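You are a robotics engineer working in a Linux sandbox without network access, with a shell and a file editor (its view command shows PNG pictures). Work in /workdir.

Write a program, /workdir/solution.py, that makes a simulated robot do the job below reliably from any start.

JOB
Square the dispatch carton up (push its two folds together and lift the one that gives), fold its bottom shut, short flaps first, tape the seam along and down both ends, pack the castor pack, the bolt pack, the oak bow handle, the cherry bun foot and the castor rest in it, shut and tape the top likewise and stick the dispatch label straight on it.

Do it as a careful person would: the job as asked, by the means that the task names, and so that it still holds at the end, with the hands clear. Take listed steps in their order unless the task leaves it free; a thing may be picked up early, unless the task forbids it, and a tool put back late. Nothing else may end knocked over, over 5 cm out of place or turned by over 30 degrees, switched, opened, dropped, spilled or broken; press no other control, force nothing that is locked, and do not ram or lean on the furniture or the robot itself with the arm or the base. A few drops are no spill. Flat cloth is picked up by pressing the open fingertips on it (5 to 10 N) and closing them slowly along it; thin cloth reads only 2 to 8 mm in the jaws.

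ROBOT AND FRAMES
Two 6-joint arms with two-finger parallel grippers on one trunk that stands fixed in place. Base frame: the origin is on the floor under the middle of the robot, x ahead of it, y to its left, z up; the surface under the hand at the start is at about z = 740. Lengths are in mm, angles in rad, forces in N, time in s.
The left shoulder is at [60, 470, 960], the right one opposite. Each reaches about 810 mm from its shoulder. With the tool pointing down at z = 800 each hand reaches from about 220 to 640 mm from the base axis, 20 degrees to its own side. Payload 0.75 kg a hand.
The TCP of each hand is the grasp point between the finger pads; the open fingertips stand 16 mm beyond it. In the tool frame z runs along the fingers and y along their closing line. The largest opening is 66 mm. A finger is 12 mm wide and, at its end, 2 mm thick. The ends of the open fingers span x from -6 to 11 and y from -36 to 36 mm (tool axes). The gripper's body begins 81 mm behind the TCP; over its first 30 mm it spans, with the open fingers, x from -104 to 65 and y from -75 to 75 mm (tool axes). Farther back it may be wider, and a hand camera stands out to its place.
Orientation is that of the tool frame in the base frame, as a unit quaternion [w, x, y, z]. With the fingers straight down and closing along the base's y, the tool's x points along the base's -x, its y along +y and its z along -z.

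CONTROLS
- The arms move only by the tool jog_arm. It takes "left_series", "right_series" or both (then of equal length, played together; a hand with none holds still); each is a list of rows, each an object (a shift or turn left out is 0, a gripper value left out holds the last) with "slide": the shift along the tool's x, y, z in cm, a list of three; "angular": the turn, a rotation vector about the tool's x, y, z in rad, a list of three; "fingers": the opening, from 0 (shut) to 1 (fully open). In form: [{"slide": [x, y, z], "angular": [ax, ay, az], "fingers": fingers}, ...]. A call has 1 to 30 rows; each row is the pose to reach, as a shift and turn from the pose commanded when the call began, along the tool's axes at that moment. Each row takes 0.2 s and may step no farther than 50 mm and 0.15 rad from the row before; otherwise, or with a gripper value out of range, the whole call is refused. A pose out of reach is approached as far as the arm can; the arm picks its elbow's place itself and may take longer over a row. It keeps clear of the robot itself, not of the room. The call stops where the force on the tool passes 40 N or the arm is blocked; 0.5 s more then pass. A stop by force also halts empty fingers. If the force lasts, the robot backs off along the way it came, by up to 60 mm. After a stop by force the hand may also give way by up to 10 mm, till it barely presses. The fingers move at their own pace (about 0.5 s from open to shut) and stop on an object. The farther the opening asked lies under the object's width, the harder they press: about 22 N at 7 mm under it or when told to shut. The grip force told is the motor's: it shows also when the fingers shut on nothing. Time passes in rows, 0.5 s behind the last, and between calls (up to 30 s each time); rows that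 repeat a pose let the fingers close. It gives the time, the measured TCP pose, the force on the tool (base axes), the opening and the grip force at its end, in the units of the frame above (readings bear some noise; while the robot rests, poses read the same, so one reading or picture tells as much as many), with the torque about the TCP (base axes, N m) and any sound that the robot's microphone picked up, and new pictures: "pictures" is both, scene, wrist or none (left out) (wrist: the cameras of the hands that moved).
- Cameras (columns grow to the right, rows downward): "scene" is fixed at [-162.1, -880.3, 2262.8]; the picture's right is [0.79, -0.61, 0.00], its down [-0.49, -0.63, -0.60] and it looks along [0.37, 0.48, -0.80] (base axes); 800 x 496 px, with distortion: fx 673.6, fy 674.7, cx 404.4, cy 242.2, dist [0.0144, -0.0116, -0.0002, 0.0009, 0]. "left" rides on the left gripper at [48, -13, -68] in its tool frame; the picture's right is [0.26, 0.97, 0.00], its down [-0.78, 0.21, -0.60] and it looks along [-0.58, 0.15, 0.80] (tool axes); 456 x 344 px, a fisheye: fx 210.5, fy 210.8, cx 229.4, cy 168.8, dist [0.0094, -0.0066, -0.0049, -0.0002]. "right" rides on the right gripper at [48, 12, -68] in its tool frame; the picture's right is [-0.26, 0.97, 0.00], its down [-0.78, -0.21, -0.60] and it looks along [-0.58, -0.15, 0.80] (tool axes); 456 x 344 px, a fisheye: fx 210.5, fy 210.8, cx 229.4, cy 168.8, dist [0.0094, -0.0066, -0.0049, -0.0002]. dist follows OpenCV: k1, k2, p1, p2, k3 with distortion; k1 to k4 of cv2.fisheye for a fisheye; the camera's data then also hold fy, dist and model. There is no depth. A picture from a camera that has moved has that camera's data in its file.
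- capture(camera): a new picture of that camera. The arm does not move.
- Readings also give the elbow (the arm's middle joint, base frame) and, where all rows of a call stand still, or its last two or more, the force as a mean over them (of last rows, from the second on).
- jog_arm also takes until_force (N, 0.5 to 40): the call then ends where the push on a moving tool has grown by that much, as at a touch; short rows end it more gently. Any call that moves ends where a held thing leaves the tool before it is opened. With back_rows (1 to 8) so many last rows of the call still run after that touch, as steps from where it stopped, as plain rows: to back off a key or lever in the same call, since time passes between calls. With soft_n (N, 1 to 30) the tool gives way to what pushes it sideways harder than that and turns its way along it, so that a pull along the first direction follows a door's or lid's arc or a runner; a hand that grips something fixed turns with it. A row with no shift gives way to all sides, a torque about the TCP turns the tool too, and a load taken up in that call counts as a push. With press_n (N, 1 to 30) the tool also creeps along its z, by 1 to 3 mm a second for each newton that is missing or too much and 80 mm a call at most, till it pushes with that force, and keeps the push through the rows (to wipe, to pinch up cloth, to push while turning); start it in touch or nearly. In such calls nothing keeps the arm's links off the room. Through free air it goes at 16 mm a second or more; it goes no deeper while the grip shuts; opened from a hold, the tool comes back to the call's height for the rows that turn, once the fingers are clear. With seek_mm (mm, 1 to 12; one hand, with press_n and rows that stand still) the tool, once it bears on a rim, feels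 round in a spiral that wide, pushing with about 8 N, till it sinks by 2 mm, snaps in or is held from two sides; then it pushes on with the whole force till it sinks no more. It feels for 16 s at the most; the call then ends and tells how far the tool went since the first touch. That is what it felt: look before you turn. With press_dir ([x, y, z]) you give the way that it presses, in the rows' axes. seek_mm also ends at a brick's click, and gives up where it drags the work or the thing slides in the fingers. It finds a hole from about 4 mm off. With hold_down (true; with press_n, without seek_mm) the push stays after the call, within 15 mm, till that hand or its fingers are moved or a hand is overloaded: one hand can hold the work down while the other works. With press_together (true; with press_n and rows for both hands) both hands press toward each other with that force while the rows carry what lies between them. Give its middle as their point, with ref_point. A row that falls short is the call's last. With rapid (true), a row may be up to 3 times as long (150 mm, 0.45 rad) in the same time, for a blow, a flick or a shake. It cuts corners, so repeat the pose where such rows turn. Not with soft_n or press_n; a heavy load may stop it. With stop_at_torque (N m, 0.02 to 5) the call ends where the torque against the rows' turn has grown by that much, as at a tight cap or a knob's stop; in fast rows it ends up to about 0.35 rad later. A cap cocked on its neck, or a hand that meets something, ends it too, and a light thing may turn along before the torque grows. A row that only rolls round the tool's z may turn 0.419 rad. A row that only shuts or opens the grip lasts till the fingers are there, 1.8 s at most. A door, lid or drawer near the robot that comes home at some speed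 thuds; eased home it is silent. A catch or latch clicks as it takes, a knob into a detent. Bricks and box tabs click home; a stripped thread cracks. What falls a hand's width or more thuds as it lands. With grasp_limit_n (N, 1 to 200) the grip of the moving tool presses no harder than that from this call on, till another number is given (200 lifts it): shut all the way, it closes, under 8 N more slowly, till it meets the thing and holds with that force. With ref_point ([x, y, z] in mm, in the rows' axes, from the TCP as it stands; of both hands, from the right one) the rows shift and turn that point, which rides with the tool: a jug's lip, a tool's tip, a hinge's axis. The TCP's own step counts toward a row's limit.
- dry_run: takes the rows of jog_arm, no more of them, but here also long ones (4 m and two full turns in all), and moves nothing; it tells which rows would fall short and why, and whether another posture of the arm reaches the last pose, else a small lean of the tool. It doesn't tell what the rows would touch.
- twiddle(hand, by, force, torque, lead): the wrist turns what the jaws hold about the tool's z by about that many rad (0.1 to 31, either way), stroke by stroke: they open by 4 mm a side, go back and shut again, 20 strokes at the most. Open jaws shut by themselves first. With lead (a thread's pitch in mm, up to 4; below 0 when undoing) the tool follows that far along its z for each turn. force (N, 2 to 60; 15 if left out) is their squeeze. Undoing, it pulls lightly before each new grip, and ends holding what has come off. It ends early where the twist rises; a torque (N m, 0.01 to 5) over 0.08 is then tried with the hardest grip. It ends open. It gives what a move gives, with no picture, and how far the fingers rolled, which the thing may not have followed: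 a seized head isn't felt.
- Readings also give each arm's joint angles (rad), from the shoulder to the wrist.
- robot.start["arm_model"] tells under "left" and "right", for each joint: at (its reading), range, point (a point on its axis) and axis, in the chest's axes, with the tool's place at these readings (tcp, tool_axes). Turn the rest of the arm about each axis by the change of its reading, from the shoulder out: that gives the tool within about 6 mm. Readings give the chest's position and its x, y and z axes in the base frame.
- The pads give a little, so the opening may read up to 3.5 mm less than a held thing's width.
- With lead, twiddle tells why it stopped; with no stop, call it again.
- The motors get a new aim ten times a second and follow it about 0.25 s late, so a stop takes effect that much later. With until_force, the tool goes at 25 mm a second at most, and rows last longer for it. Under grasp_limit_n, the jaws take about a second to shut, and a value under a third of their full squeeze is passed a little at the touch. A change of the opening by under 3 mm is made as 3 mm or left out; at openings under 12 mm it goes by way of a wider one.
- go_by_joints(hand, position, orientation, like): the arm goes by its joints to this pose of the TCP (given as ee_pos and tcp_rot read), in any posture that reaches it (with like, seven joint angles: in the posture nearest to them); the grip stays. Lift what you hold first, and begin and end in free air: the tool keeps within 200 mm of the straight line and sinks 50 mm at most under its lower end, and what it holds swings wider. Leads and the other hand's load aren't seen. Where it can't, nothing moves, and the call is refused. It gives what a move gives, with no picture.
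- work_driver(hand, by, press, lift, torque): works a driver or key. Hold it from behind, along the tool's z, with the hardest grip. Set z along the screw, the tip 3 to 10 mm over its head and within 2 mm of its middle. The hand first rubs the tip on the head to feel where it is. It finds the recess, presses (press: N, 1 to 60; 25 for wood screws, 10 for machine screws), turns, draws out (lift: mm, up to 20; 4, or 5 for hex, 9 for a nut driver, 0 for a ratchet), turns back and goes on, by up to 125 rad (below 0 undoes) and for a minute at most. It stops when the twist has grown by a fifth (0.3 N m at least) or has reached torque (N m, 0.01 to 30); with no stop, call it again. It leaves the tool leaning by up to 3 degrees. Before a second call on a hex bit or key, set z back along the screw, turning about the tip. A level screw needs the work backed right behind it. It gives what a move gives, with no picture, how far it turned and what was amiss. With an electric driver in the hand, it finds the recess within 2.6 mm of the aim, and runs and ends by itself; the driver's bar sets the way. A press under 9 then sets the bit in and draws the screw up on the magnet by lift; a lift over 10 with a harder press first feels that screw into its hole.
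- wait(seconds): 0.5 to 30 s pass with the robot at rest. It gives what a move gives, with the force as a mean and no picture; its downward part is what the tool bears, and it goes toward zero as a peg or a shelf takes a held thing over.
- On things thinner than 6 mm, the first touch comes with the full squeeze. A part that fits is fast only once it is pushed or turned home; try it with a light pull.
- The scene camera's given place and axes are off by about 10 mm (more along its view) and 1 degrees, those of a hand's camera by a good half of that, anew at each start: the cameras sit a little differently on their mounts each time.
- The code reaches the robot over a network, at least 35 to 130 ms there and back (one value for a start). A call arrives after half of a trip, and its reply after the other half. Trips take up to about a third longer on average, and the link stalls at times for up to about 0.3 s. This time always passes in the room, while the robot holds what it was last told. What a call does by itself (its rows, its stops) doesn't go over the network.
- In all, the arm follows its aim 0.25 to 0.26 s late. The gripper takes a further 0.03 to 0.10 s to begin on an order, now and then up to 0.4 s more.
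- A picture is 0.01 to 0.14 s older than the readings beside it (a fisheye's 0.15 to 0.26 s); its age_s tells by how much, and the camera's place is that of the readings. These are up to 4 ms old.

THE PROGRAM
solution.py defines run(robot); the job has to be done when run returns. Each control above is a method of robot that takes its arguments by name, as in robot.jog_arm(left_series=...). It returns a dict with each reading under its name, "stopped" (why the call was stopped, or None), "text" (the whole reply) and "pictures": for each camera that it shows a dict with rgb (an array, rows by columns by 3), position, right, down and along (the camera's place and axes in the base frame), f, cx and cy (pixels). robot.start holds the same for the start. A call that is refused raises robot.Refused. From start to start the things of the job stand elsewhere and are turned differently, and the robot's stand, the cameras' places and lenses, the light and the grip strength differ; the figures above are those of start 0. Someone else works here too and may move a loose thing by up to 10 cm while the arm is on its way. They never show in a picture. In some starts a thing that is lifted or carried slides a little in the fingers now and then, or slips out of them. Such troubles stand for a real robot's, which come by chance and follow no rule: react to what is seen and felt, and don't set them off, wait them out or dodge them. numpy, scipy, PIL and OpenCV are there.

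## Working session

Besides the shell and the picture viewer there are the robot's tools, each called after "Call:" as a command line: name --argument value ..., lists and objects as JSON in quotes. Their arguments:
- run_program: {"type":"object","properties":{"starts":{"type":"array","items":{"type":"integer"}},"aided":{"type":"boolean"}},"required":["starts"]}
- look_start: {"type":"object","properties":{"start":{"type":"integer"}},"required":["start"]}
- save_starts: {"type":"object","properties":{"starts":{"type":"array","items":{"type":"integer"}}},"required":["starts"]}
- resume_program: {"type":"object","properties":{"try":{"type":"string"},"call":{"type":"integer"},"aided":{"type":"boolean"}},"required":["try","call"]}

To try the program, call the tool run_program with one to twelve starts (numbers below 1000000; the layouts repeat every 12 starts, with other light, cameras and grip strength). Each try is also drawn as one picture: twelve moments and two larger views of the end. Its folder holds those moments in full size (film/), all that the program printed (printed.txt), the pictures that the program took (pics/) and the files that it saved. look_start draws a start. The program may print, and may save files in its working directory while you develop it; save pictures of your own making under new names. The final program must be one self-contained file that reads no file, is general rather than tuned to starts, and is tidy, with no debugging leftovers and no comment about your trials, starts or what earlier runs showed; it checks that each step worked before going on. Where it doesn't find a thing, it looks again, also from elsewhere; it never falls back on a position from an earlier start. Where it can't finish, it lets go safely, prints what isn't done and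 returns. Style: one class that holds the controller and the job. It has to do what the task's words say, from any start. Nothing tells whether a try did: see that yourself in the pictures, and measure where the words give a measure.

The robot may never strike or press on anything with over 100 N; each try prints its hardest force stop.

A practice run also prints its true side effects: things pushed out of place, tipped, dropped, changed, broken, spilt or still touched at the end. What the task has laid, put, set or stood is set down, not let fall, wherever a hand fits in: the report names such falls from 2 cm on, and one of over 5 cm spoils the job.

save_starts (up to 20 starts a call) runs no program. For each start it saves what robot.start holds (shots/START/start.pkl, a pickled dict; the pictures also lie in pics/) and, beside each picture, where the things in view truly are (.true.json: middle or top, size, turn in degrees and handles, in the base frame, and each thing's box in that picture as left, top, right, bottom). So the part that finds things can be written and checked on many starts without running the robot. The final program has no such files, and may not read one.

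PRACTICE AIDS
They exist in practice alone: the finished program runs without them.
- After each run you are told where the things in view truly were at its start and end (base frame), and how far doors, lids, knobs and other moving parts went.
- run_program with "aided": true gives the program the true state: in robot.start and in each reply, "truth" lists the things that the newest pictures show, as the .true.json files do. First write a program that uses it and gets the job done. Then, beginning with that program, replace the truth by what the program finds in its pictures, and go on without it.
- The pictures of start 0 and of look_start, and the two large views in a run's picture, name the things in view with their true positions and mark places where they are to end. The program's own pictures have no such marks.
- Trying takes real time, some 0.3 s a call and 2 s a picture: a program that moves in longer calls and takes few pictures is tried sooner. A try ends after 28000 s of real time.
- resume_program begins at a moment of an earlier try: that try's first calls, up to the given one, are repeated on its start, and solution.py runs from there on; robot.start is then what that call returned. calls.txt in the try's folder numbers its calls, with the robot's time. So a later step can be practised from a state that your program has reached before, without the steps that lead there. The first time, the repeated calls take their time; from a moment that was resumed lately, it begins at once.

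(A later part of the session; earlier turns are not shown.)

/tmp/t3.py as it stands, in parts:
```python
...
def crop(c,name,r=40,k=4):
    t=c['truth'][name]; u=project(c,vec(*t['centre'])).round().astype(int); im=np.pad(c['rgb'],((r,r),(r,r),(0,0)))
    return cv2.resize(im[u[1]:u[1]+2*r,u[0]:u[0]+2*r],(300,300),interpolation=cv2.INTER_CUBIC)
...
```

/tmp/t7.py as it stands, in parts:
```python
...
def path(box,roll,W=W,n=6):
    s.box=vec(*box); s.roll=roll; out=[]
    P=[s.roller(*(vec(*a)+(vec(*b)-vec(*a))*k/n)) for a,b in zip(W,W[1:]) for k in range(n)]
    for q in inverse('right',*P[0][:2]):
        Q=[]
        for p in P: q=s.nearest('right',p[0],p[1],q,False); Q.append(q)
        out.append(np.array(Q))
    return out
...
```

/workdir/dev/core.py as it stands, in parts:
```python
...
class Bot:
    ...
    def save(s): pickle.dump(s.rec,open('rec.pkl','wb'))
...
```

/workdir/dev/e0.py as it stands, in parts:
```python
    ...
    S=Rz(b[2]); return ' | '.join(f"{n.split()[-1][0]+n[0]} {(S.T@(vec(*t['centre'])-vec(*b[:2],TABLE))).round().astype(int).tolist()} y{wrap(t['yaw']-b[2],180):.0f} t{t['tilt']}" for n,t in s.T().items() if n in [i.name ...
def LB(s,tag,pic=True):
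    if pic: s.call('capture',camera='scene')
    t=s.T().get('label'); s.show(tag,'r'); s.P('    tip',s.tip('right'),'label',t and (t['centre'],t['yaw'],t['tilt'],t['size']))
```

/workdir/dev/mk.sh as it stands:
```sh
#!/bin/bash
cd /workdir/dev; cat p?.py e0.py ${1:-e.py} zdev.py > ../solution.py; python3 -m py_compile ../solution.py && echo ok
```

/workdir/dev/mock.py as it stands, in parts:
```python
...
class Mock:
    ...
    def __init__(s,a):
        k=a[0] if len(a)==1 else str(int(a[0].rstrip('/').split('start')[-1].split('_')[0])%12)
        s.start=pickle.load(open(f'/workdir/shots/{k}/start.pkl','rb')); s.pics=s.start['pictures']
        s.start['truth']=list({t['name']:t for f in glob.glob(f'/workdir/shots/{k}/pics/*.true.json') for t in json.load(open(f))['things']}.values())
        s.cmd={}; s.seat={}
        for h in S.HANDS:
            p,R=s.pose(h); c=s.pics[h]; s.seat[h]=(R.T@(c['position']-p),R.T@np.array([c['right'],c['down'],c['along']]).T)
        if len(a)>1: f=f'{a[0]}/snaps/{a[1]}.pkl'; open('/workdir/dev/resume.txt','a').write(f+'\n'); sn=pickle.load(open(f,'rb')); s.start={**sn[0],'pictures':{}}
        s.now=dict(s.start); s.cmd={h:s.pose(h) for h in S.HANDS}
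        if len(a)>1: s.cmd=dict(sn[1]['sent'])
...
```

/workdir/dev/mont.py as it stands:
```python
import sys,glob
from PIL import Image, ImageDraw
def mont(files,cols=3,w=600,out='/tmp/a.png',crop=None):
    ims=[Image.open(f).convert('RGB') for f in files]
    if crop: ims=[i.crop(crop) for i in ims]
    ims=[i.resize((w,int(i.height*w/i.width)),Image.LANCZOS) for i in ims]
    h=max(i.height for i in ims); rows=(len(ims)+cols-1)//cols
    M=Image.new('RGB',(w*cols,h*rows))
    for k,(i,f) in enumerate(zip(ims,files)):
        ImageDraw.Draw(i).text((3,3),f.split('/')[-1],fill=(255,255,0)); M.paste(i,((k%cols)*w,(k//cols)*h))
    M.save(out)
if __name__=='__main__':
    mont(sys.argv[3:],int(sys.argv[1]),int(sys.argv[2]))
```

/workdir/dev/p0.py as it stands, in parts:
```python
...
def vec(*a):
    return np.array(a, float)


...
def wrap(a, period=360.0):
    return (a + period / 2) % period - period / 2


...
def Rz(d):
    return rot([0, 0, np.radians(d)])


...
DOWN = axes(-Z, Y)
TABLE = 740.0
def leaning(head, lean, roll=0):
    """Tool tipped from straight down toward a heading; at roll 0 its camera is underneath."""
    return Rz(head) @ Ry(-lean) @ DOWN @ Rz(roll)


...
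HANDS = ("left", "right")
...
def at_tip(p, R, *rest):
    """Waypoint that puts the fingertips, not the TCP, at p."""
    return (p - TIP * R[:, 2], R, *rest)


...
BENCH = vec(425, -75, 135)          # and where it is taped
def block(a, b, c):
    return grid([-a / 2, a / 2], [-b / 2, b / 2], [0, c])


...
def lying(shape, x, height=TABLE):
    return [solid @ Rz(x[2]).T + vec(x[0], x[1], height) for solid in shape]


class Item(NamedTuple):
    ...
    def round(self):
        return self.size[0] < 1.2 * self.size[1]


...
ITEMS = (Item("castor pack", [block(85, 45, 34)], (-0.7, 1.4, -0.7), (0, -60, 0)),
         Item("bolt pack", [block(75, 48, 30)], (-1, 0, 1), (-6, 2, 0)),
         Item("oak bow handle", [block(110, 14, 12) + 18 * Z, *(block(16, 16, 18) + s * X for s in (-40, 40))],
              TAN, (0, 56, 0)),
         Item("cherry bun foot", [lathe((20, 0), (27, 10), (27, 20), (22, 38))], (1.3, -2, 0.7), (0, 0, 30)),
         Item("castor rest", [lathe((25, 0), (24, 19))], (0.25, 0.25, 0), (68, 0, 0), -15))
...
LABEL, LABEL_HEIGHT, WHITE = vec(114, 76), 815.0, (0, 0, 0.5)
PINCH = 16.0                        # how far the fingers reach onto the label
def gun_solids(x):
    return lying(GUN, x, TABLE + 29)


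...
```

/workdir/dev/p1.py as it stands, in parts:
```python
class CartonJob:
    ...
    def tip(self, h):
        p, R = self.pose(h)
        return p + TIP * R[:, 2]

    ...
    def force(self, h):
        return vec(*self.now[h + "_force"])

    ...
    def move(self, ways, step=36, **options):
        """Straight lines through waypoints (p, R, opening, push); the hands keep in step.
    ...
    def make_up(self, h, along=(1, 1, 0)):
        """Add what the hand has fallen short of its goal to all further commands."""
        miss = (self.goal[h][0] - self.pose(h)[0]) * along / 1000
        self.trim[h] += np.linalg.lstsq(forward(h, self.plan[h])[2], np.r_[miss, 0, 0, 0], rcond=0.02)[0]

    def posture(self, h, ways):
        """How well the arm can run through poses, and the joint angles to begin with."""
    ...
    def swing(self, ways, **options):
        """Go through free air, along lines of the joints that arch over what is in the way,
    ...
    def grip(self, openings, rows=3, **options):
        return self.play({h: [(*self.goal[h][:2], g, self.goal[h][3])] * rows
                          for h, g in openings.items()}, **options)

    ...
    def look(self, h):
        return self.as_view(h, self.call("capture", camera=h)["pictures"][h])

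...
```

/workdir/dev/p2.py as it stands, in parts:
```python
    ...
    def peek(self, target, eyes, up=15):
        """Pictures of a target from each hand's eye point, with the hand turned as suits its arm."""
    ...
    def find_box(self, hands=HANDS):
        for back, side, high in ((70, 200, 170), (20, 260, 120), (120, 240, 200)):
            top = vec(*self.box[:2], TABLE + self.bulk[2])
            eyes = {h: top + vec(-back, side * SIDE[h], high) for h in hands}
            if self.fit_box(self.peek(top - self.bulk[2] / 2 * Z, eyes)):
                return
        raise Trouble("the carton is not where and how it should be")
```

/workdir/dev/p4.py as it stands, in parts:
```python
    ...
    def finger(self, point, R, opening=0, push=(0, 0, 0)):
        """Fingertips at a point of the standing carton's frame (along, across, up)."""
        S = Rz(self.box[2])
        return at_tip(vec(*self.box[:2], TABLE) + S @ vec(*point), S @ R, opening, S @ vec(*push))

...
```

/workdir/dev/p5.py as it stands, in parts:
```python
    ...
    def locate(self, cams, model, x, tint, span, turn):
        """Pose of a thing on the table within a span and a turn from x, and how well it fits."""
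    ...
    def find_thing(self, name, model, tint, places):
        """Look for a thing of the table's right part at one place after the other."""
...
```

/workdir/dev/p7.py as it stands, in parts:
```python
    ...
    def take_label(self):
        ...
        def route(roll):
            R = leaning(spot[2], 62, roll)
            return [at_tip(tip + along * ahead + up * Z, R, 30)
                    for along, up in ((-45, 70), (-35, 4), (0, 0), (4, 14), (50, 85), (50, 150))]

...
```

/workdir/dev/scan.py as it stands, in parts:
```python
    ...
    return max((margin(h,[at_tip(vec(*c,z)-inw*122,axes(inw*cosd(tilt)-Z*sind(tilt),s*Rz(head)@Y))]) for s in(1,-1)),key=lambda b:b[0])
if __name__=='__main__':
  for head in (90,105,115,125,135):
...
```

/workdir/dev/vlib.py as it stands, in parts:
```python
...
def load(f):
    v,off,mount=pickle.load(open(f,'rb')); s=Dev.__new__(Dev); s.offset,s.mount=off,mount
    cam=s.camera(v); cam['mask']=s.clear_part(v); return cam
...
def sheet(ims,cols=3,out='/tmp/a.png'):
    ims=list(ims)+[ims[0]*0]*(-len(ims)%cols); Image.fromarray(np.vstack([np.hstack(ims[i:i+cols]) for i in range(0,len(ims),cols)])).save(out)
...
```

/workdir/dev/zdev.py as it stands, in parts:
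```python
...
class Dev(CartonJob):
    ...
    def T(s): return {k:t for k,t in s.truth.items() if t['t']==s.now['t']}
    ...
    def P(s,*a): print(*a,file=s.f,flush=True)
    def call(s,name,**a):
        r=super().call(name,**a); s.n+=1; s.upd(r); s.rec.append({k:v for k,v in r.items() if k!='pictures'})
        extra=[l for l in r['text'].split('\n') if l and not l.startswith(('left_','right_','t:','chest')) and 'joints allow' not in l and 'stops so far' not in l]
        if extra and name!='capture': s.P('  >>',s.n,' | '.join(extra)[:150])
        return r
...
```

View /tmp/a.png

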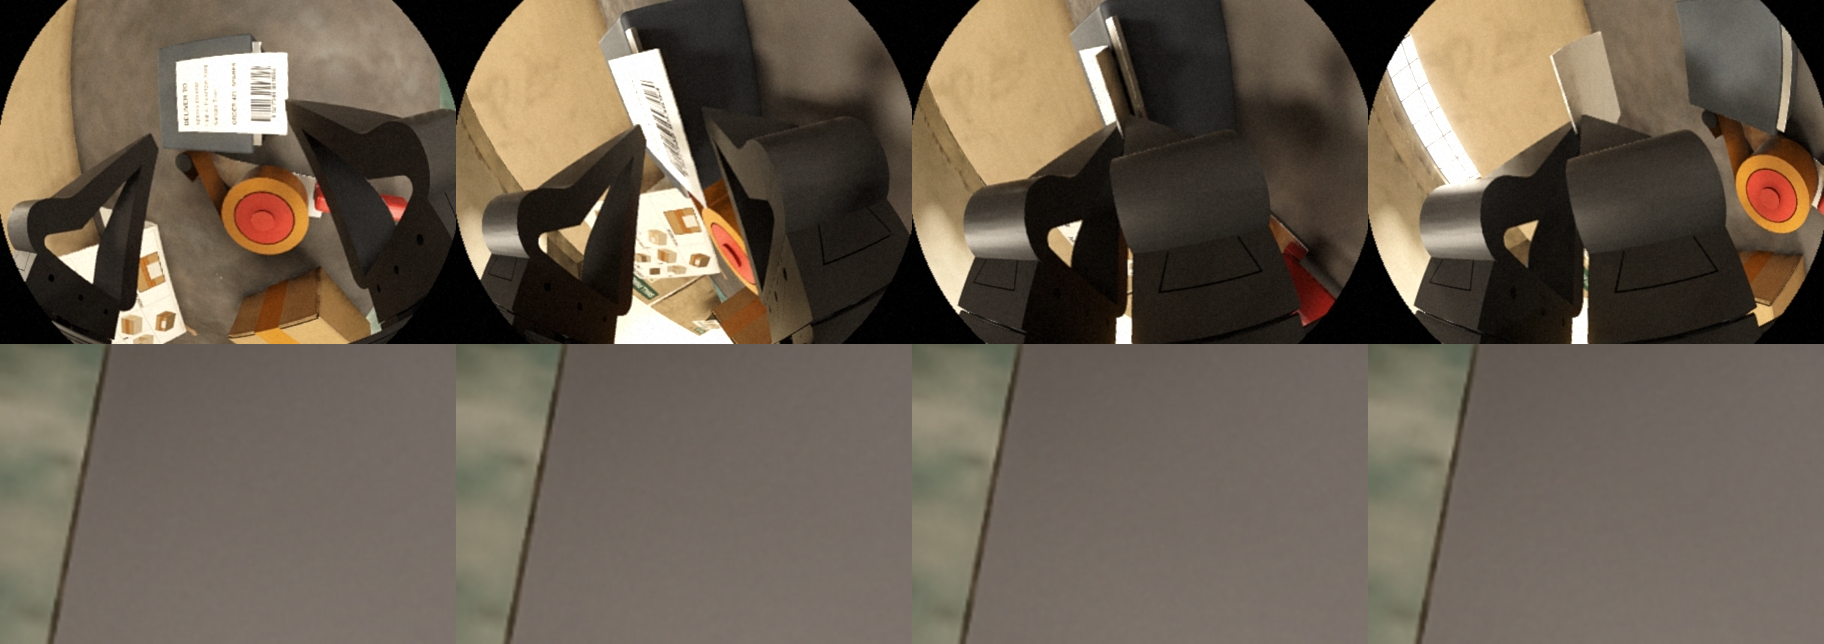

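```bash
cd /workdir; cat >> dev/p7.py <<'E'

    def stick_label(self):
        """Lay the label down from its free end, where the left hand presses it on and smooths it."""
        def route(roll):
            return [self.finger((along, LABEL_ACROSS, self.rim + up), leaning(0, 58, roll), opening)
                    for along, up, opening in ((-12, 100, 0), (-12, 68, 0), (-25, 51, 0), (-35, 32, 0),
                                               (-41, 11, 0), (-43, 11, 9), (-85, 16, 9), (-100, 70, 9))]

        def wipe(along, up=0, push=0, opening=0):
            return self.finger((along, LABEL_ACROSS, self.rim + 3 + up), leaning(180, 33), opening, (0, 0, -push))

        ways = max(map(route, (90, -90)), key=lambda ways: self.posture("right", ways)[0])
        self.swing({"right": ways, "left": [wipe(90, 90), wipe(30), wipe(-55)]})
        self.make_up("right", (1, 1, 1)); LB(self, 'over')
        for way in ways[1:5]:
            self.move({"right": [way]}, step=10); LB(self, 'lay')
        self.look('left')
        self.move({"left": [wipe(35, 25)]}, step=20)
        self.make_up("left")
        self.move({"left": [wipe(30), wipe(30, 0, 6), wipe(50, 0, 6), wipe(0, 0, 6)]}, step=10); LB(self, 'pressed')
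        self.grip({"right": 9}); LB(self, 'open')
        self.move({"right": ways[5:]}, step=10); LB(self, 'off')
        self.look('left')
        self.move({"left": [wipe(-53, 0, 6), wipe(-53), wipe(-45, 25), wipe(50, 25, 0, 48)]}, step=12); LB(self, 'wiped')
        self.move({"left": [wipe(50, 0, 0, 48), wipe(50, 0, 8, 48), wipe(-53, 0, 8, 48), wipe(-53, 0, 0, 48),
                            wipe(-30, 90, 0, 48)]}, step=12); LB(self, 'wiped')
        self.trim = {h: np.zeros(6) for h in HANDS}
E
sed -i 's/^PINCH = .*/PINCH, LABEL_ACROSS = 14.0, 43.0    # how far the fingers reach onto it, and its place beside the seam/' dev/p0.py
python3 - <<'E'
p=open('/workdir/dev/p7.py').read()
p=p.replace("""at_tip(tip + along * ahead + up * Z, R, 30)
                    for along, up in ((-45, 70), (-35, 4), (0, 0), (4, 14), (50, 85), (50, 150))]""","""at_tip(tip + along * ahead + up * Z, R, 36)
                    for along, up in ((-45, 70), (-35, 7), (0, 4), (4, 16), (50, 85), (50, 150))]""")
open('/workdir/dev/p7.py','w').write(p)
p=open('/workdir/dev/e0.py').read()
p=p[:p.index("def LB")]+'''def LB(s,tag,pic=True):
    if pic: s.call('capture',camera='scene')
    t=s.T().get('label'); b=s.tb; B=Rz(-s.box[2]); o=vec(*s.box[:2],TABLE+s.rim)
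    s.P(s.n,tag,*[f'{h[0]} {(B@(s.tip(h)-o)).round()} F{(B@s.force(h)).round()}' for h in HANDS],'label',t and ((Rz(-b[2])@(vec(*t['centre'])-vec(*b[:2],TABLE+s.rim))).round(),round(wrap(t['yaw']+90-b[2],180)),t['tilt']))
'''
open('/workdir/dev/e0.py','w').write(p)
E
cat > dev/e.py <<'E'
def exp(s):
    s.find_box(['left'])
    s.stick_label()
    s.find_box()
E
sh dev/mk.sh && ls runs/067_start6/snaps | tail -3; python3 dev/mock.py runs/067_start6 352; grep mock /tmp/mock/log.txt
```

```text
ok
351.pkl
352.pkl
353.pkl
Traceback run:1482 exp:1397 stick_label:1364 move:594 play:1475 play:538 nearest:501 Trouble('the left hand cannot reach [ 422. -145.  860.]')
real 0 s, sim 702 s

  mock 353 l:[48, 22, 80, 16, 60, -31] m48
  mock 355 r:[25, 38, 71, 53, 95, -27] m31 l:[67, 26, 80, -17, 44, 31] m44
  mock 357 r:[25, 41, 73, 53, 93, -30] m29
  mock 359 r:[24, 43, 72, 52, 93, -32] m27
  mock 361 r:[23, 46, 71, 52, 93, -34] m24
  mock 363 r:[22, 48, 70, 51, 92, -36] m22
  mock 366 l:[65, 41, 68, -16, 41, 29] m29
  mock 367 l:[64, 50, 55, -14, 44, 26] m20
  mock 369 r:[22, 48, 70, 51, 92, -36] m22
  mock 371 r:[16, 49, 58, 50, 104, -30] m21
```

```bash
cd /workdir && sed -i 's/self.rim + 3 + up), leaning(180, 33), opening/self.rim + 3 + up), leaning(180, 40), opening/' dev/p7.py && sh dev/mk.sh && python3 dev/mock.py runs/067_start6 353; grep mock /tmp/mock/log.txt | tail -5; tail -2 runs/067_start6/calls.txt
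```

```text
ok
real 0 s, sim 714 s
  mock 370 r:[22, 48, 70, 51, 92, -36] m22
  mock 372 r:[16, 49, 58, 50, 104, -30] m21
  mock 375 l:[66, 35, 81, -29, 29, 42] m35
  mock 377 l:[63, 49, 42, -15, 51, 24] m21
  mock 379 l:[48, 22, 80, 16, 60, -31] m48 r:[33, 0, 111, 15, 51, -65] m67
353 681.0 s capture
354 681.1 s capture
```

Call:
resume_program --try "067_start6" --call 353 --aided true

```text
start 6: the program ran to its end; ended at 720 s after 31 calls; force stops 0; side effects: none; picture: runs/068_start6/film.png
truly, at the start (base frame, mm): dispatch carton middle [490.0, 40.0, 742.0], turned -90.0 degrees; castor pack middle [709.0, 243.0, 757.0], turned -111.0 degrees; dispatch carton inside top [445.0, 40.0, 828.0], turned -90.0 degrees; bolt pack middle [554.0, 308.0, 755.0], turned 55.0 degrees; oak bow handle middle [440.0, 267.0, 755.0], turned -149.0 degrees; cherry bun foot middle [407.0, 397.0, 759.0], turned -148.0 degrees; castor rest middle [327.0, 278.0, 749.0], turned -41.0 degrees; dispatch label middle [575.0, -490.0, 815.0], turned -90.0 degrees; dispatch carton back bottom flap middle [396.0, -130.0, 752.0], turned to 0.0 degrees (shut 90.0, open 0.0); dispatch carton front bottom flap middle [396.0, 40.0, 742.0], turned to 0.0 degrees (shut 90.0, open 0.0); dispatch carton left bottom flap middle [400.0, 75.0, 749.0], turned to 0.0 degrees (shut 90.0, open 0.0); dispatch carton back wall middle [490.0, -130.0, 752.0], turned to 178.0 degrees (shut 90.0, open 0.0); dispatch carton left wall middle [490.0, 75.0, 749.0], turned to 2.0 degrees (shut 90.0, open 0.0); dispatch carton left top flap middle [580.0, 75.0, 749.0], turned to 0.0 degrees (shut 90.0, open 0.0); dispatch carton back top flap middle [584.0, -130.0, 752.0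], turned to 0.0 degrees (shut 90.0, open 0.0); dispatch carton front top flap middle [584.0, 40.0, 742.0], turned to 0.0 degrees (shut 90.0, open 0.0)
truly, at the end (base frame, mm): dispatch carton middle [656.0, -142.0, 792.0], turned -64.0 degrees; dispatch label middle [428.0, -143.0, 789.0], turned -64.0 degrees; dispatch carton back top flap middle [539.0, -199.0, 843.0], turned to 90.1 degrees (shut 90.0, open 0.0); dispatch carton back wall middle [500.0, -218.0, 792.0], turned to 90.3 degrees (shut 90.0, open 0.0); dispatch carton right top flap middle [612.0, -251.0, 839.0], turned to 89.9 degrees (shut 90.0, open 0.0); dispatch carton left top flap middle [544.0, -109.0, 839.0], turned to 89.9 degrees (shut 90.0, open 0.0); dispatch carton back bottom flap middle [539.0, -199.0, 742.0], turned to 90.0 degrees (shut 90.0, open 0.0); dispatch carton left wall middle [525.0, -70.0, 792.0], turned to 89.7 degrees (shut 90.0, open 0.0); dispatch carton front top flap middle [618.0, -161.0, 843.0], turned to 90.2 degrees (shut 90.0, open 0.0); red tape gun middle [551.0, -390.0, 769.0], turned 6.0 degrees; dispatch carton right wall middle [631.0, -290.0, 792.0], turned to 89.7 degrees (shut 90.0, open 0.0); label feeder middle [601.0, -490.0, 777.0], turned -90.0 degrees
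truly, parts that move: dispatch carton back bottom flap turns from 90 (shut) to 0 (open) degrees: 0 at the start, 0 to 90 on the way, 90 at the end; dispatch carton front bottom flap turns from 90 (shut) to 0 (open) degrees: 0 at the start, 0 to 0 on the way, 0 at the end; dispatch carton left bottom flap turns from 90 (shut) to 0 (open) degrees: 0 at the start, 0 to 0 on the way, 0 at the end; dispatch carton back wall turns from 90 (shut) to 0 (open) degrees: 178 at the start, 90.3 to 178 on the way, 90.3 at the end; dispatch carton left wall turns from 90 (shut) to 0 (open) degrees: 2 at the start, 2 to 89.7 on the way, 89.7 at the end; dispatch carton left top flap turns from 90 (shut) to 0 (open) degrees: 0 at the start, 0 to 90 on the way, 89.9 at the end; dispatch carton back top flap turns from 90 (shut) to 0 (open) degrees: 0 at the start, 0 to 90.2 on the way, 90.1 at the end; dispatch carton front top flap turns from 90 (shut) to 0 (open) degrees: 0 at the start, 0 to 90.3 on the way, 90.2 at the end
```

```bash
cd /workdir && d=$(dev/L); dev/lg; ls $d/pics/*.png | tr '\n' ' ' | sed 's#/workdir/runs/[^/]*/pics/##g'
```

```text
resumed 353 0.7
 fit 355 [420.1 -83.7 134.2 -0.9] q0.77 err [-6.4 4.3 0.2]
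357 over l [90 43 90] F[-1 -0 1] r [-11 42 103] F[2 4 0] label (array([13., 48., 74]), 0, 130)
359 lay l [91 43 90] F[-0 0 1] r [-10 44 68] F[-0 -1 1] label (array([16., 50., 41]), 1, 135)
361 lay l [91 43 89] F[-0 0 1] r [-26 44 53] F[1 3 -0] label (array([7., 51., 32]), 1, 145)
363 lay l [91 43 89] F[-1 1 1] r [-33 44 32] F[1 4 0] label (array([4., 50., 22]), 1, 159)
365 lay l [91 43 89] F[-1 0 2] r [-41 43 12] F[1 2 2] label (array([-1., 51., 12]), 1, 177)
369 pressed l [5 43 5] F[19 -4 14] r [-67 45 10] F[-9 3 2] label (array([-2., 50., 11]), 1, 180)
371 open l [1 44 5] F[8 -1 9] r [-45 42 11] F[-0 2 0] label (array([-3., 50., 14]), 2, 165)
373 off l [1 44 5] F[7 -1 9] r [-99 44 69] F[0 -0 -1] label (array([-5., 50., 1]), 2, 180)
376 wiped l [51 41 23] F[-4 1 -1] r [-100 44 71] F[-0 0 -1] label (array([96., 60., 12]), 8, 168)
378 wiped l [-29 40 83] F[-4 1 -1] r [-101 44 72] F[0 -1 -1] label (array([99., 119., -55]), -90, 122)
 fit 381 [560.1 -197.1 167.2 -0.9] q0.19 err [-17.9 -17.1 51.2] [-24.7 4 -11 ] [25.4 0.7 0.5]
 fit 384 [577.4 -172.4 118.9 -1 ] q0.52 err [-0.6 7.6 2.9] [-1.4 6.5 -0.9] [1.2 -5.2 -1.1]
real 94 s, sim 720 s
418_scene.png 420_left.png 422_scene.png 424_scene.png 426_scene.png 428_scene.png 430_scene.png 431_left.png 434_scene.png 436_scene.png 438_scene.png 439_left.png 441_scene.png 443_scene.png 445_left.png 446_right.png 448_left.png 449_right.png 
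```

```bash
cd /workdir && d=runs/068_start6; ls $d/film; python3 -c "
from PIL import Image
import glob
d='$d/'
M=Image.new('RGB',(456*4,344*2))
for k,n in enumerate(('431','439')): M.paste(Image.open(d+'pics/'+n+'_left.png'),(456*k,0))
for k,f in enumerate([sorted(glob.glob(d+'film/*'))[i] for i in (3,4,5,6,7,9)]):
    M.paste(Image.open(f).crop((230,60,490,256)).resize((456,344),Image.BICUBIC),(456*((k+2)%4),344*((k+2)//4)))
M.save('/tmp/a.png')"; tail -32 $d/calls.txt | tr '\n' ';'
```

```text
00_660s.png
01_681s.png
02_689s.png
03_691s.png
04_692s.png
05_694s.png
06_700s.png
07_701s.png
08_705s.png
09_709s.png
10_714s.png
11_720s.png
353 681.0 s capture;354 684.3 s jog_arm;355 684.4 s capture;356 689.2 s jog_arm;357 689.3 s capture;358 690.8 s jog_arm;359 690.9 s capture;360 692.2 s jog_arm;361 692.3 s capture;362 693.6 s jog_arm;363 693.7 s capture;364 695.0 s jog_arm;365 695.1 s capture;366 695.2 s capture;367 696.9 s jog_arm;368 699.7 s jog_arm;369 699.8 s capture;370 701.3 s jog_arm;371 701.4 s capture;372 704.4 s jog_arm;373 704.5 s capture;374 704.7 s capture;375 708.7 s jog_arm;376 708.9 s capture;377 713.9 s jog_arm;378 714.0 s capture;379 717.3 s jog_arm;380 717.5 s capture;381 717.6 s capture;382 720.0 s jog_arm;383 720.2 s capture;384 720.3 s capture;
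```

View /tmp/a.png

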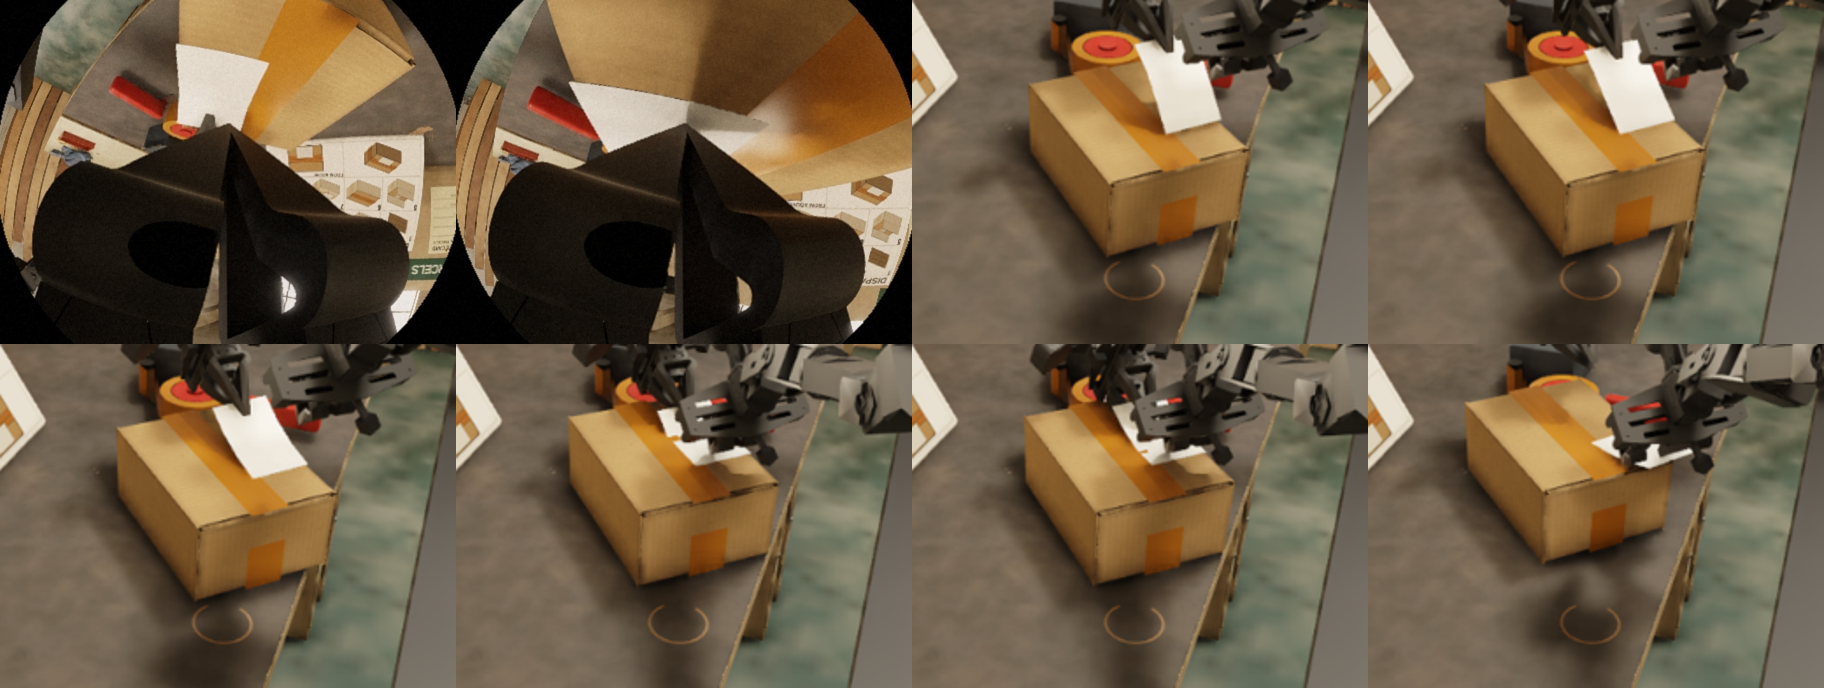

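```bash
cd /workdir && python3 - <<'E'
import pickle,numpy as np
r=pickle.load(open('runs/068_start6/rec.pkl','rb'))
for i,x in enumerate(r):
    if i<10 or i>25: continue
    T={t['name']:t for t in x.get('truth') or []}
    c=T.get('dispatch carton'); l=T.get('dispatch label')
    print(354+i,x['t'],c and (c['centre'],c['yaw']),l and (l['centre'],l['yaw'],l['tilt'],l['foot_top_z']),[k[16:20] for k in T if 'wall' in k],x.get('left_torque'),x.get('left_force'))
E
```

```text
364 695.0 ([489.0, -28.0, 792.0], -46.0) ([391.0, -124.0, 856.0], -135.0, 177, [845.0, 867.0]) ['back', 'righ', 'left'] [0.01, 0.01, -0.01] [0.3, -0.5, 1.8]Traceback (most recent call last):
  File "<stdin>", line 7, in <module>
KeyError: 't'
```

```bash
cd /workdir && python3 - <<'E'
import pickle,numpy as np
r=pickle.load(open('runs/068_start6/rec.pkl','rb'))
for i,x in enumerate(r):
    if i<10 or i>25 or 't' not in x: continue
    T={t['name']:t for t in x.get('truth') or []}
    c=T.get('dispatch carton'); l=T.get('dispatch label')
    print(354+i,x['t'],c and (c['centre'],c['yaw']),l and (l['centre'],l['yaw'],l['tilt'],l['foot_top_z']),x.get('left_torque'),x.get('left_force'),x['text'].split('\n')[0][:80])
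E
```

```text
364 695.0 ([489.0, -28.0, 792.0], -46.0) ([391.0, -124.0, 856.0], -135.0, 177, [845.0, 867.0]) [0.01, 0.01, -0.01] [0.3, -0.5, 1.8] t: 695.0
367 696.9 ([489.0, -28.0, 792.0], -46.0) ([393.0, -125.0, 855.0], -135.0, 178, [845.0, 866.0]) [0.02, 0.05, 0.0] [-2.2, 3.3, 0.3] t: 696.9
368 699.7 ([509.0, -51.0, 792.0], -48.0) ([408.0, -144.0, 855.0], -137.0, 180, [845.0, 865.0]) [0.27, 0.16, 0.04] [-10.4, 16.8, 14.0] t: 699.7
370 701.3 ([510.0, -52.0, 792.0], -48.0) ([410.0, -146.0, 858.0], -136.0, 165, [845.0, 871.0]) [0.07, 0.07, 0.04] [-4.8, 5.8, 9.1] t: 701.3
372 704.4 ([510.0, -52.0, 792.0], -48.0) ([412.0, -148.0, 845.0], -136.0, 180, [845.0, 845.0]) [0.11, 0.04, 0.06] [-3.8, 5.6, 9.2] t: 704.4
375 708.7 ([537.0, -85.0, 792.0], -45.0) ([366.0, -121.0, 856.0], -127.0, 168, [845.0, 867.0]) [0.06, 0.01, -0.01] [1.9, -3.1, -1.1] t: 708.7
377 713.9 ([656.0, -142.0, 792.0], -64.0) ([428.0, -143.0, 789.0], -64.0, 122, [740.0, 837.0]) [-0.03, -0.01, 0.03] [2.1, -3.5, -1.2] t: 713.9
379 717.3 ([656.0, -142.0, 792.0], -64.0) ([428.0, -143.0, 789.0], -64.0, 122, [740.0, 837.0]) [-0.01, -0.03, 0.04] [2.0, -3.2, -0.2] t: 717.3
```

```bash
cd /workdir; cat > dev/p7.py <<'E'

    # ------------------------------------------------------------ the label

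    def find_label(self):
        spot = self.find_thing("label", label_solids, WHITE, ((540, -500), (660, -460), (420, -530), (560, -390)))
        eye = vec(min(spot[0] - 70, 620), spot[1], 1010)
        cams = self.peek(vec(*spot[:2], LABEL_HEIGHT), {"right": eye}, 18)
        closer, share = self.locate(cams, label_solids, spot, WHITE, 30, 0)
        self.P('   near', closer, share)
        return closer if share > 0.65 else spot

    @staticmethod
    def peeling(spot, roll):
        """The way to pinch the end of the label that sticks out of its feeder, and to peel it off."""
        ahead, R = Rz(spot[2]) @ X, leaning(spot[2], 62, roll)
        tip = vec(*spot[:2], LABEL_HEIGHT) - (LABEL[0] / 2 - PINCH) * ahead
        return [at_tip(tip + along * ahead + up * Z, R, opening) for along, up, opening in (
            (-45, 70, 36), (-35, 7, 36), (0, 4, 36), (4, 16, 0), (50, 85, 0), (50, 150, 0))]

    def laying(self, roll):
        """The way to lay the label down from its free end on, and to draw the fingers off it."""
        return [self.finger((along, LABEL_ACROSS, self.rim + up), leaning(0, 58, roll), opening)
                for along, up, opening in ((-12, 100, 0), (-12, 68, 0), (-25, 51, 0), (-35, 32, 0),
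                                           (-41, 11, 0), (-43, 11, 9), (-85, 16, 9), (-100, 70, 9))]

    def take_label(self):
        h, spot = "right", self.find_label()
        roll = max((90, -90), key=lambda roll: min(
            self.posture(h, way)[0] for way in (self.peeling(spot, roll), self.laying(roll))))
        ways = self.peeling(spot, roll)
        self.swing({h: ways})
        self.move({h: ways[1:2]}, step=20)
        self.make_up(h, (1, 1, 1))
        self.move({h: ways[2:3]}, step=10)
        self.grip({h: 0}, 4); LB(self, 'shut')
        self.move({h: ways[3:]}, step=10)
        self.trim[h] = np.zeros(6)
        return roll

    def stick_label(self, roll):
        def dab(along, up=0, push=0, opening=0):
            return self.finger((along, LABEL_ACROSS, self.rim + 5 + up), leaning(180, 36), opening, (0, 0, -push))

        def dabs(spots, opening):
            return [dab(along, *way, opening) for along in spots for way in ((12, 0), (0, 0), (0, 8), (0, 0), (12, 0))]

        ways = self.laying(roll)
        self.swing({"right": ways, "left": [dab(90, 90), dab(30), dab(-45)]})
        self.make_up("right", (1, 1, 1)); LB(self, 'over')
        self.move({"right": ways[1:5]}, step=10); LB(self, 'lay')
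        self.move({"left": [dab(40, 25)]}, step=20)
        self.make_up("left")
        self.move({"left": dabs((45, 25), 0) + [dab(5, 15), dab(5), dab(5, 0, 8)]}, step=12); LB(self, 'pressed')
        self.grip({"right": 9}); LB(self, 'open')
        self.move({"right": ways[5:]}, step=10); LB(self, 'off')
        self.look('left')
        self.move({"left": dabs((5, -15, -32, -48), 0)[3:]}, step=12); LB(self, 'wiped')
        self.move({"left": dabs((-48, -24, 0, 24, 48), 54) + [dab(60, 90, 0, 54)]}, step=12); LB(self, 'wiped')
        self.trim = {h: np.zeros(6) for h in HANDS}
E
cat > dev/e.py <<'E'
def exp(s):
    s.swing({'left':[(vec(380,260,1020),DOWN)]})
    roll=s.take_label(); s.P(roll)
    s.find_box(['left'])
    s.stick_label(roll)
    s.find_box()
E
sh dev/mk.sh && python3 dev/mock.py runs/062_start6 334; grep -v '^[0-9]* ' /tmp/mock/log.txt | cut -c1-90; cat > /tmp/t9.py <<'E'
import sys; sys.path.insert(0,'/workdir/dev')
from vlib import *
s=Dev.__new__(Dev); s.box=BENCH; s.roll=0; s.offset={h:np.zeros(6) for h in HANDS}; s.plan=dict(s.offset)
for r in (90,-90):
    print(r,'lay %.2f'%s.posture('right',s.laying(r))[0],[round(s.posture('right',s.peeling(vec(*x),r))[0],2) for x in ((462,-498,4),(418,-533,14),(678,-512,8),(580,-527,-4),(411,-520,5),(630,-521,-2),(575,-490,0),(606,-395,-5),(547,-513,2),(738,-459,16),(525,-490,0),(444,-547,27))])
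E
python3 /tmp/t9.py
```

```text
ok
real 0 s, sim 721 s
resumed 334 0.0
90
real 0 s, sim 721 s
90 lay 0.18 [np.float64(0.12), np.float64(0.14), np.float64(0.13), np.float64(0.17), np.float64(0.01), np.float64(0.18), np.float64(0.17), np.float64(0.16), np.float64(0.16), np.float64(0.15), np.float64(0.17), np.float64(0.15)]
-90 lay 0.15 [np.float64(0.12), np.float64(0.14), np.float64(0.17), np.float64(0.17), np.float64(0.01), np.float64(0.18), np.float64(0.17), np.float64(0.16), np.float64(0.16), np.float64(0.17), np.float64(0.17), np.float64(0.15)]
```

Call:
resume_program --try "062_start6" --call 334 --aided true

```text
start 6: the program ran to its end; ended at 724 s after 33 calls; force stops 0; side effects: none; picture: runs/069_start6/film.png
truly, at the start (base frame, mm): dispatch carton middle [490.0, 40.0, 742.0], turned -90.0 degrees; castor pack middle [709.0, 243.0, 757.0], turned -111.0 degrees; dispatch carton inside top [445.0, 40.0, 828.0], turned -90.0 degrees; bolt pack middle [554.0, 308.0, 755.0], turned 55.0 degrees; oak bow handle middle [440.0, 267.0, 755.0], turned -149.0 degrees; cherry bun foot middle [407.0, 397.0, 759.0], turned -148.0 degrees; castor rest middle [327.0, 278.0, 749.0], turned -41.0 degrees; dispatch label middle [575.0, -490.0, 815.0], turned -90.0 degrees; dispatch carton back bottom flap middle [396.0, -130.0, 752.0], turned to 0.0 degrees (shut 90.0, open 0.0); dispatch carton front bottom flap middle [396.0, 40.0, 742.0], turned to 0.0 degrees (shut 90.0, open 0.0); dispatch carton left bottom flap middle [400.0, 75.0, 749.0], turned to 0.0 degrees (shut 90.0, open 0.0); dispatch carton back wall middle [490.0, -130.0, 752.0], turned to 178.0 degrees (shut 90.0, open 0.0); dispatch carton left wall middle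 [490.0, 75.0, 749.0], turned to 2.0 degrees (shut 90.0, open 0.0); dispatch carton left top flap middle [580.0, 75.0, 749.0], turned to 0.0 degrees (shut 90.0, open 0.0); dispatch carton back top flap middle [584.0, -130.0, 752.0], turned to 0.0 degrees (shut 90.0, open 0.0); dispatch carton front top flap middle [584.0, 40.0, 742.0], turned to 0.0 degrees (shut 90.0, open 0.0)
truly, at the end (base frame, mm): dispatch carton middle [490.0, -29.0, 792.0], turned -46.0 degrees; dispatch label middle [397.0, -118.0, 845.0], turned 43.0 degrees; dispatch carton left top flap middle [374.0, -33.0, 839.0], turned to 89.9 degrees (shut 90.0, open 0.0); dispatch carton back top flap middle [397.0, -120.0, 843.0], turned to 90.2 degrees (shut 90.0, open 0.0); dispatch carton front top flap middle [459.0, -59.0, 843.0], turned to 90.2 degrees (shut 90.0, open 0.0); dispatch carton right top flap middle [482.0, -146.0, 839.0], turned to 89.9 degrees (shut 90.0, open 0.0); dispatch carton left wall middle [344.0, -2.0, 792.0], turned to 89.7 degrees (shut 90.0, open 0.0); dispatch carton back wall middle [365.0, -150.0, 792.0], turned to 90.3 degrees (shut 90.0, open 0.0); dispatch carton right wall middle [512.0, -178.0, 792.0], turned to 89.7 degrees (shut 90.0, open 0.0); red tape gun middle [503.0, -354.0, 769.0], turned -2.0 degrees; label feeder middle [601.0, -490.0, 777.0], turned -90.0 degrees
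truly, parts that move: dispatch carton back bottom flap turns from 90 (shut) to 0 (open) degrees: 0 at the start, 0 to 0 on the way, 0 at the end; dispatch carton front bottom flap turns from 90 (shut) to 0 (open) degrees: 0 at the start, 0 to 0 on the way, 0 at the end; dispatch carton left bottom flap turns from 90 (shut) to 0 (open) degrees: 0 at the start, 0 to 0 on the way, 0 at the end; dispatch carton back wall turns from 90 (shut) to 0 (open) degrees: 178 at the start, 90.3 to 178 on the way, 90.3 at the end; dispatch carton left wall turns from 90 (shut) to 0 (open) degrees: 2 at the start, 2 to 89.7 on the way, 89.7 at the end; dispatch carton left top flap turns from 90 (shut) to 0 (open) degrees: 0 at the start, 0 to 90 on the way, 89.9 at the end; dispatch carton back top flap turns from 90 (shut) to 0 (open) degrees: 0 at the start, 0 to 90.2 on the way, 90.2 at the end; dispatch carton front top flap turns from 90 (shut) to 0 (open) degrees: 0 at the start, 0 to 90.3 on the way, 90.2 at the end
```

```bash
cd /workdir && d=$(dev/L); dev/lg; python3 dev/mont.py 3 456 $(ls $d/pics/*left.png | tail -2) $(ls $d/pics/*right.png | tail -1)
```

```text
resumed 334 1.0
 find label [578.7 -478.8 1.3] 0.9868421052631579
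 near [579.5 -479.2 1.1] 0.9594594594594594
344 shut l [277 -212 161] F[-1 -1 -0] r [-364 195 -18] F[6 8 11] label (array([-394., 171., -20]), 45, 0)
90
 fit 347 [421 -83.5 134.8 -0.9] q0.77 err [-5.5 4.5 0.8]
349 over l [91 43 93] F[0 0 1] r [-12 42 101] F[2 3 1] label (array([17., 42., 73]), -1, 45)
351 lay l [91 43 92] F[-0 -1 1] r [-37 42 12] F[2 5 4] label (array([3., 42., 11]), -1, 0)
354 pressed l [6 43 4] F[5 0 14] r [-38 42 12] F[1 4 3] label (array([4., 42., 11]), -1, 0)
356 open l [6 43 4] F[1 1 13] r [-42 42 10] F[1 2 -0] label (array([2., 42., 6]), -1, 0)
358 off l [6 43 4] F[1 0 12] r [-98 42 67] F[0 0 -2] label (array([1., 42., 2]), -1, 0)
361 wiped l [-47 42 13] F[2 -1 -1] r [-99 42 69] F[-0 0 -1] label (array([1., 42., 1]), -1, 0)
364 wiped l [60 42 92] F[0 -0 -2] r [-100 41 72] F[0 -0 -1] label (array([1., 42., 1]), -1, 0)
 fit 367 [421.6 -85.4 134.9 -0.8] q0.70 err [-5.9 4.1 0.9] [-1.5 0.3 -0.7] [1.8 -1 0.4]
real 134 s, sim 724 s
```

View /tmp/a.png

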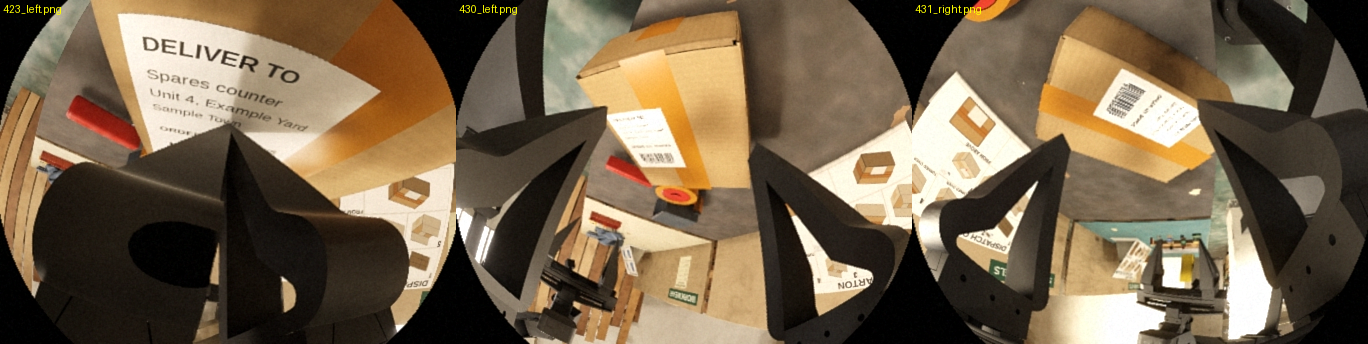

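```bash
cd /workdir; cat > /tmp/lay.py <<'E'
import sys; sys.path.insert(0,'/workdir/dev')
from vlib import *
import json
def lay(k):
    T={t['name']:t for f in glob.glob(f'/workdir/shots/{k}/pics/*.true.json') for t in json.load(open(f))['things']}
    return T
if __name__=='__main__':
  ims=[]
  for k in range(12):
    T=lay(k); im=np.full((330,520,3),255,np.uint8)
    px=lambda P:np.round(np.c_[(520-np.asarray(P)[:,1])*.46,(860-np.asarray(P)[:,0])*.46]).astype(np.int32)
    c=T['dispatch carton']; f=vec(*c['centre'][:2],c['yaw']+90)
    cv2.polylines(im,[px(np.array([(-136,120,0),(136,120,0),(136,-290,0),(-136,-290,0)])@Rz(f[2]).T+vec(*f[:2],0))],True,(160,100,0))
    cv2.polylines(im,[px(np.array([(-25,240,0),(-25,-400,0)])@Rz(f[2]).T+vec(*f[:2],0))],True,(0,200,0))
    g=T.get('red tape gun')
    if g:
        o=vec(*g['centre'][:2],0)+Rz(g['yaw'])@vec(-38,-18,0)
        for s in gun_solids(vec(*o[:2],g['yaw'])): cv2.polylines(im,[cv2.convexHull(px(s))],True,(255,0,0))
    for it in ITEMS:
        t=T.get(it.name)
        if t: cv2.polylines(im,[cv2.convexHull(px(np.vstack(lying(it.shape,vec(*t['centre'][:2],t['yaw'])))))],True,(0,0,255))
    for n in('label feeder','dispatch label','leaflet'):
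        t=T.get(n)
        if t: cv2.polylines(im,[cv2.convexHull(px(lying([block(*t['size'][:2],1)],vec(*t['centre'][:2],t['yaw']))[0]))],True,(0,0,0))
    cv2.polylines(im,[px([(400,500),(400,-600)]),px([(200,0),(800,0)])],False,(200,200,200))
    cv2.putText(im,str(k),(5,20),0,.7,(0,0,0)); im[-1]=0; im[:,-1]=0; ims.append(im)
    print(k,f,g and (g['centre'][:2],g['yaw']),T.get('leaflet',{}).get('centre'))
  sheet(ims,3)
E
python3 /tmp/lay.py
```

```text
Traceback (most recent call last):
  File "/tmp/lay.py", line 12, in <module>
    c=T['dispatch carton']; f=vec(*c['centre'][:2],c['yaw']+90)
      ~^^^^^^^^^^^^^^^^^^^
KeyError: 'dispatch carton'
```

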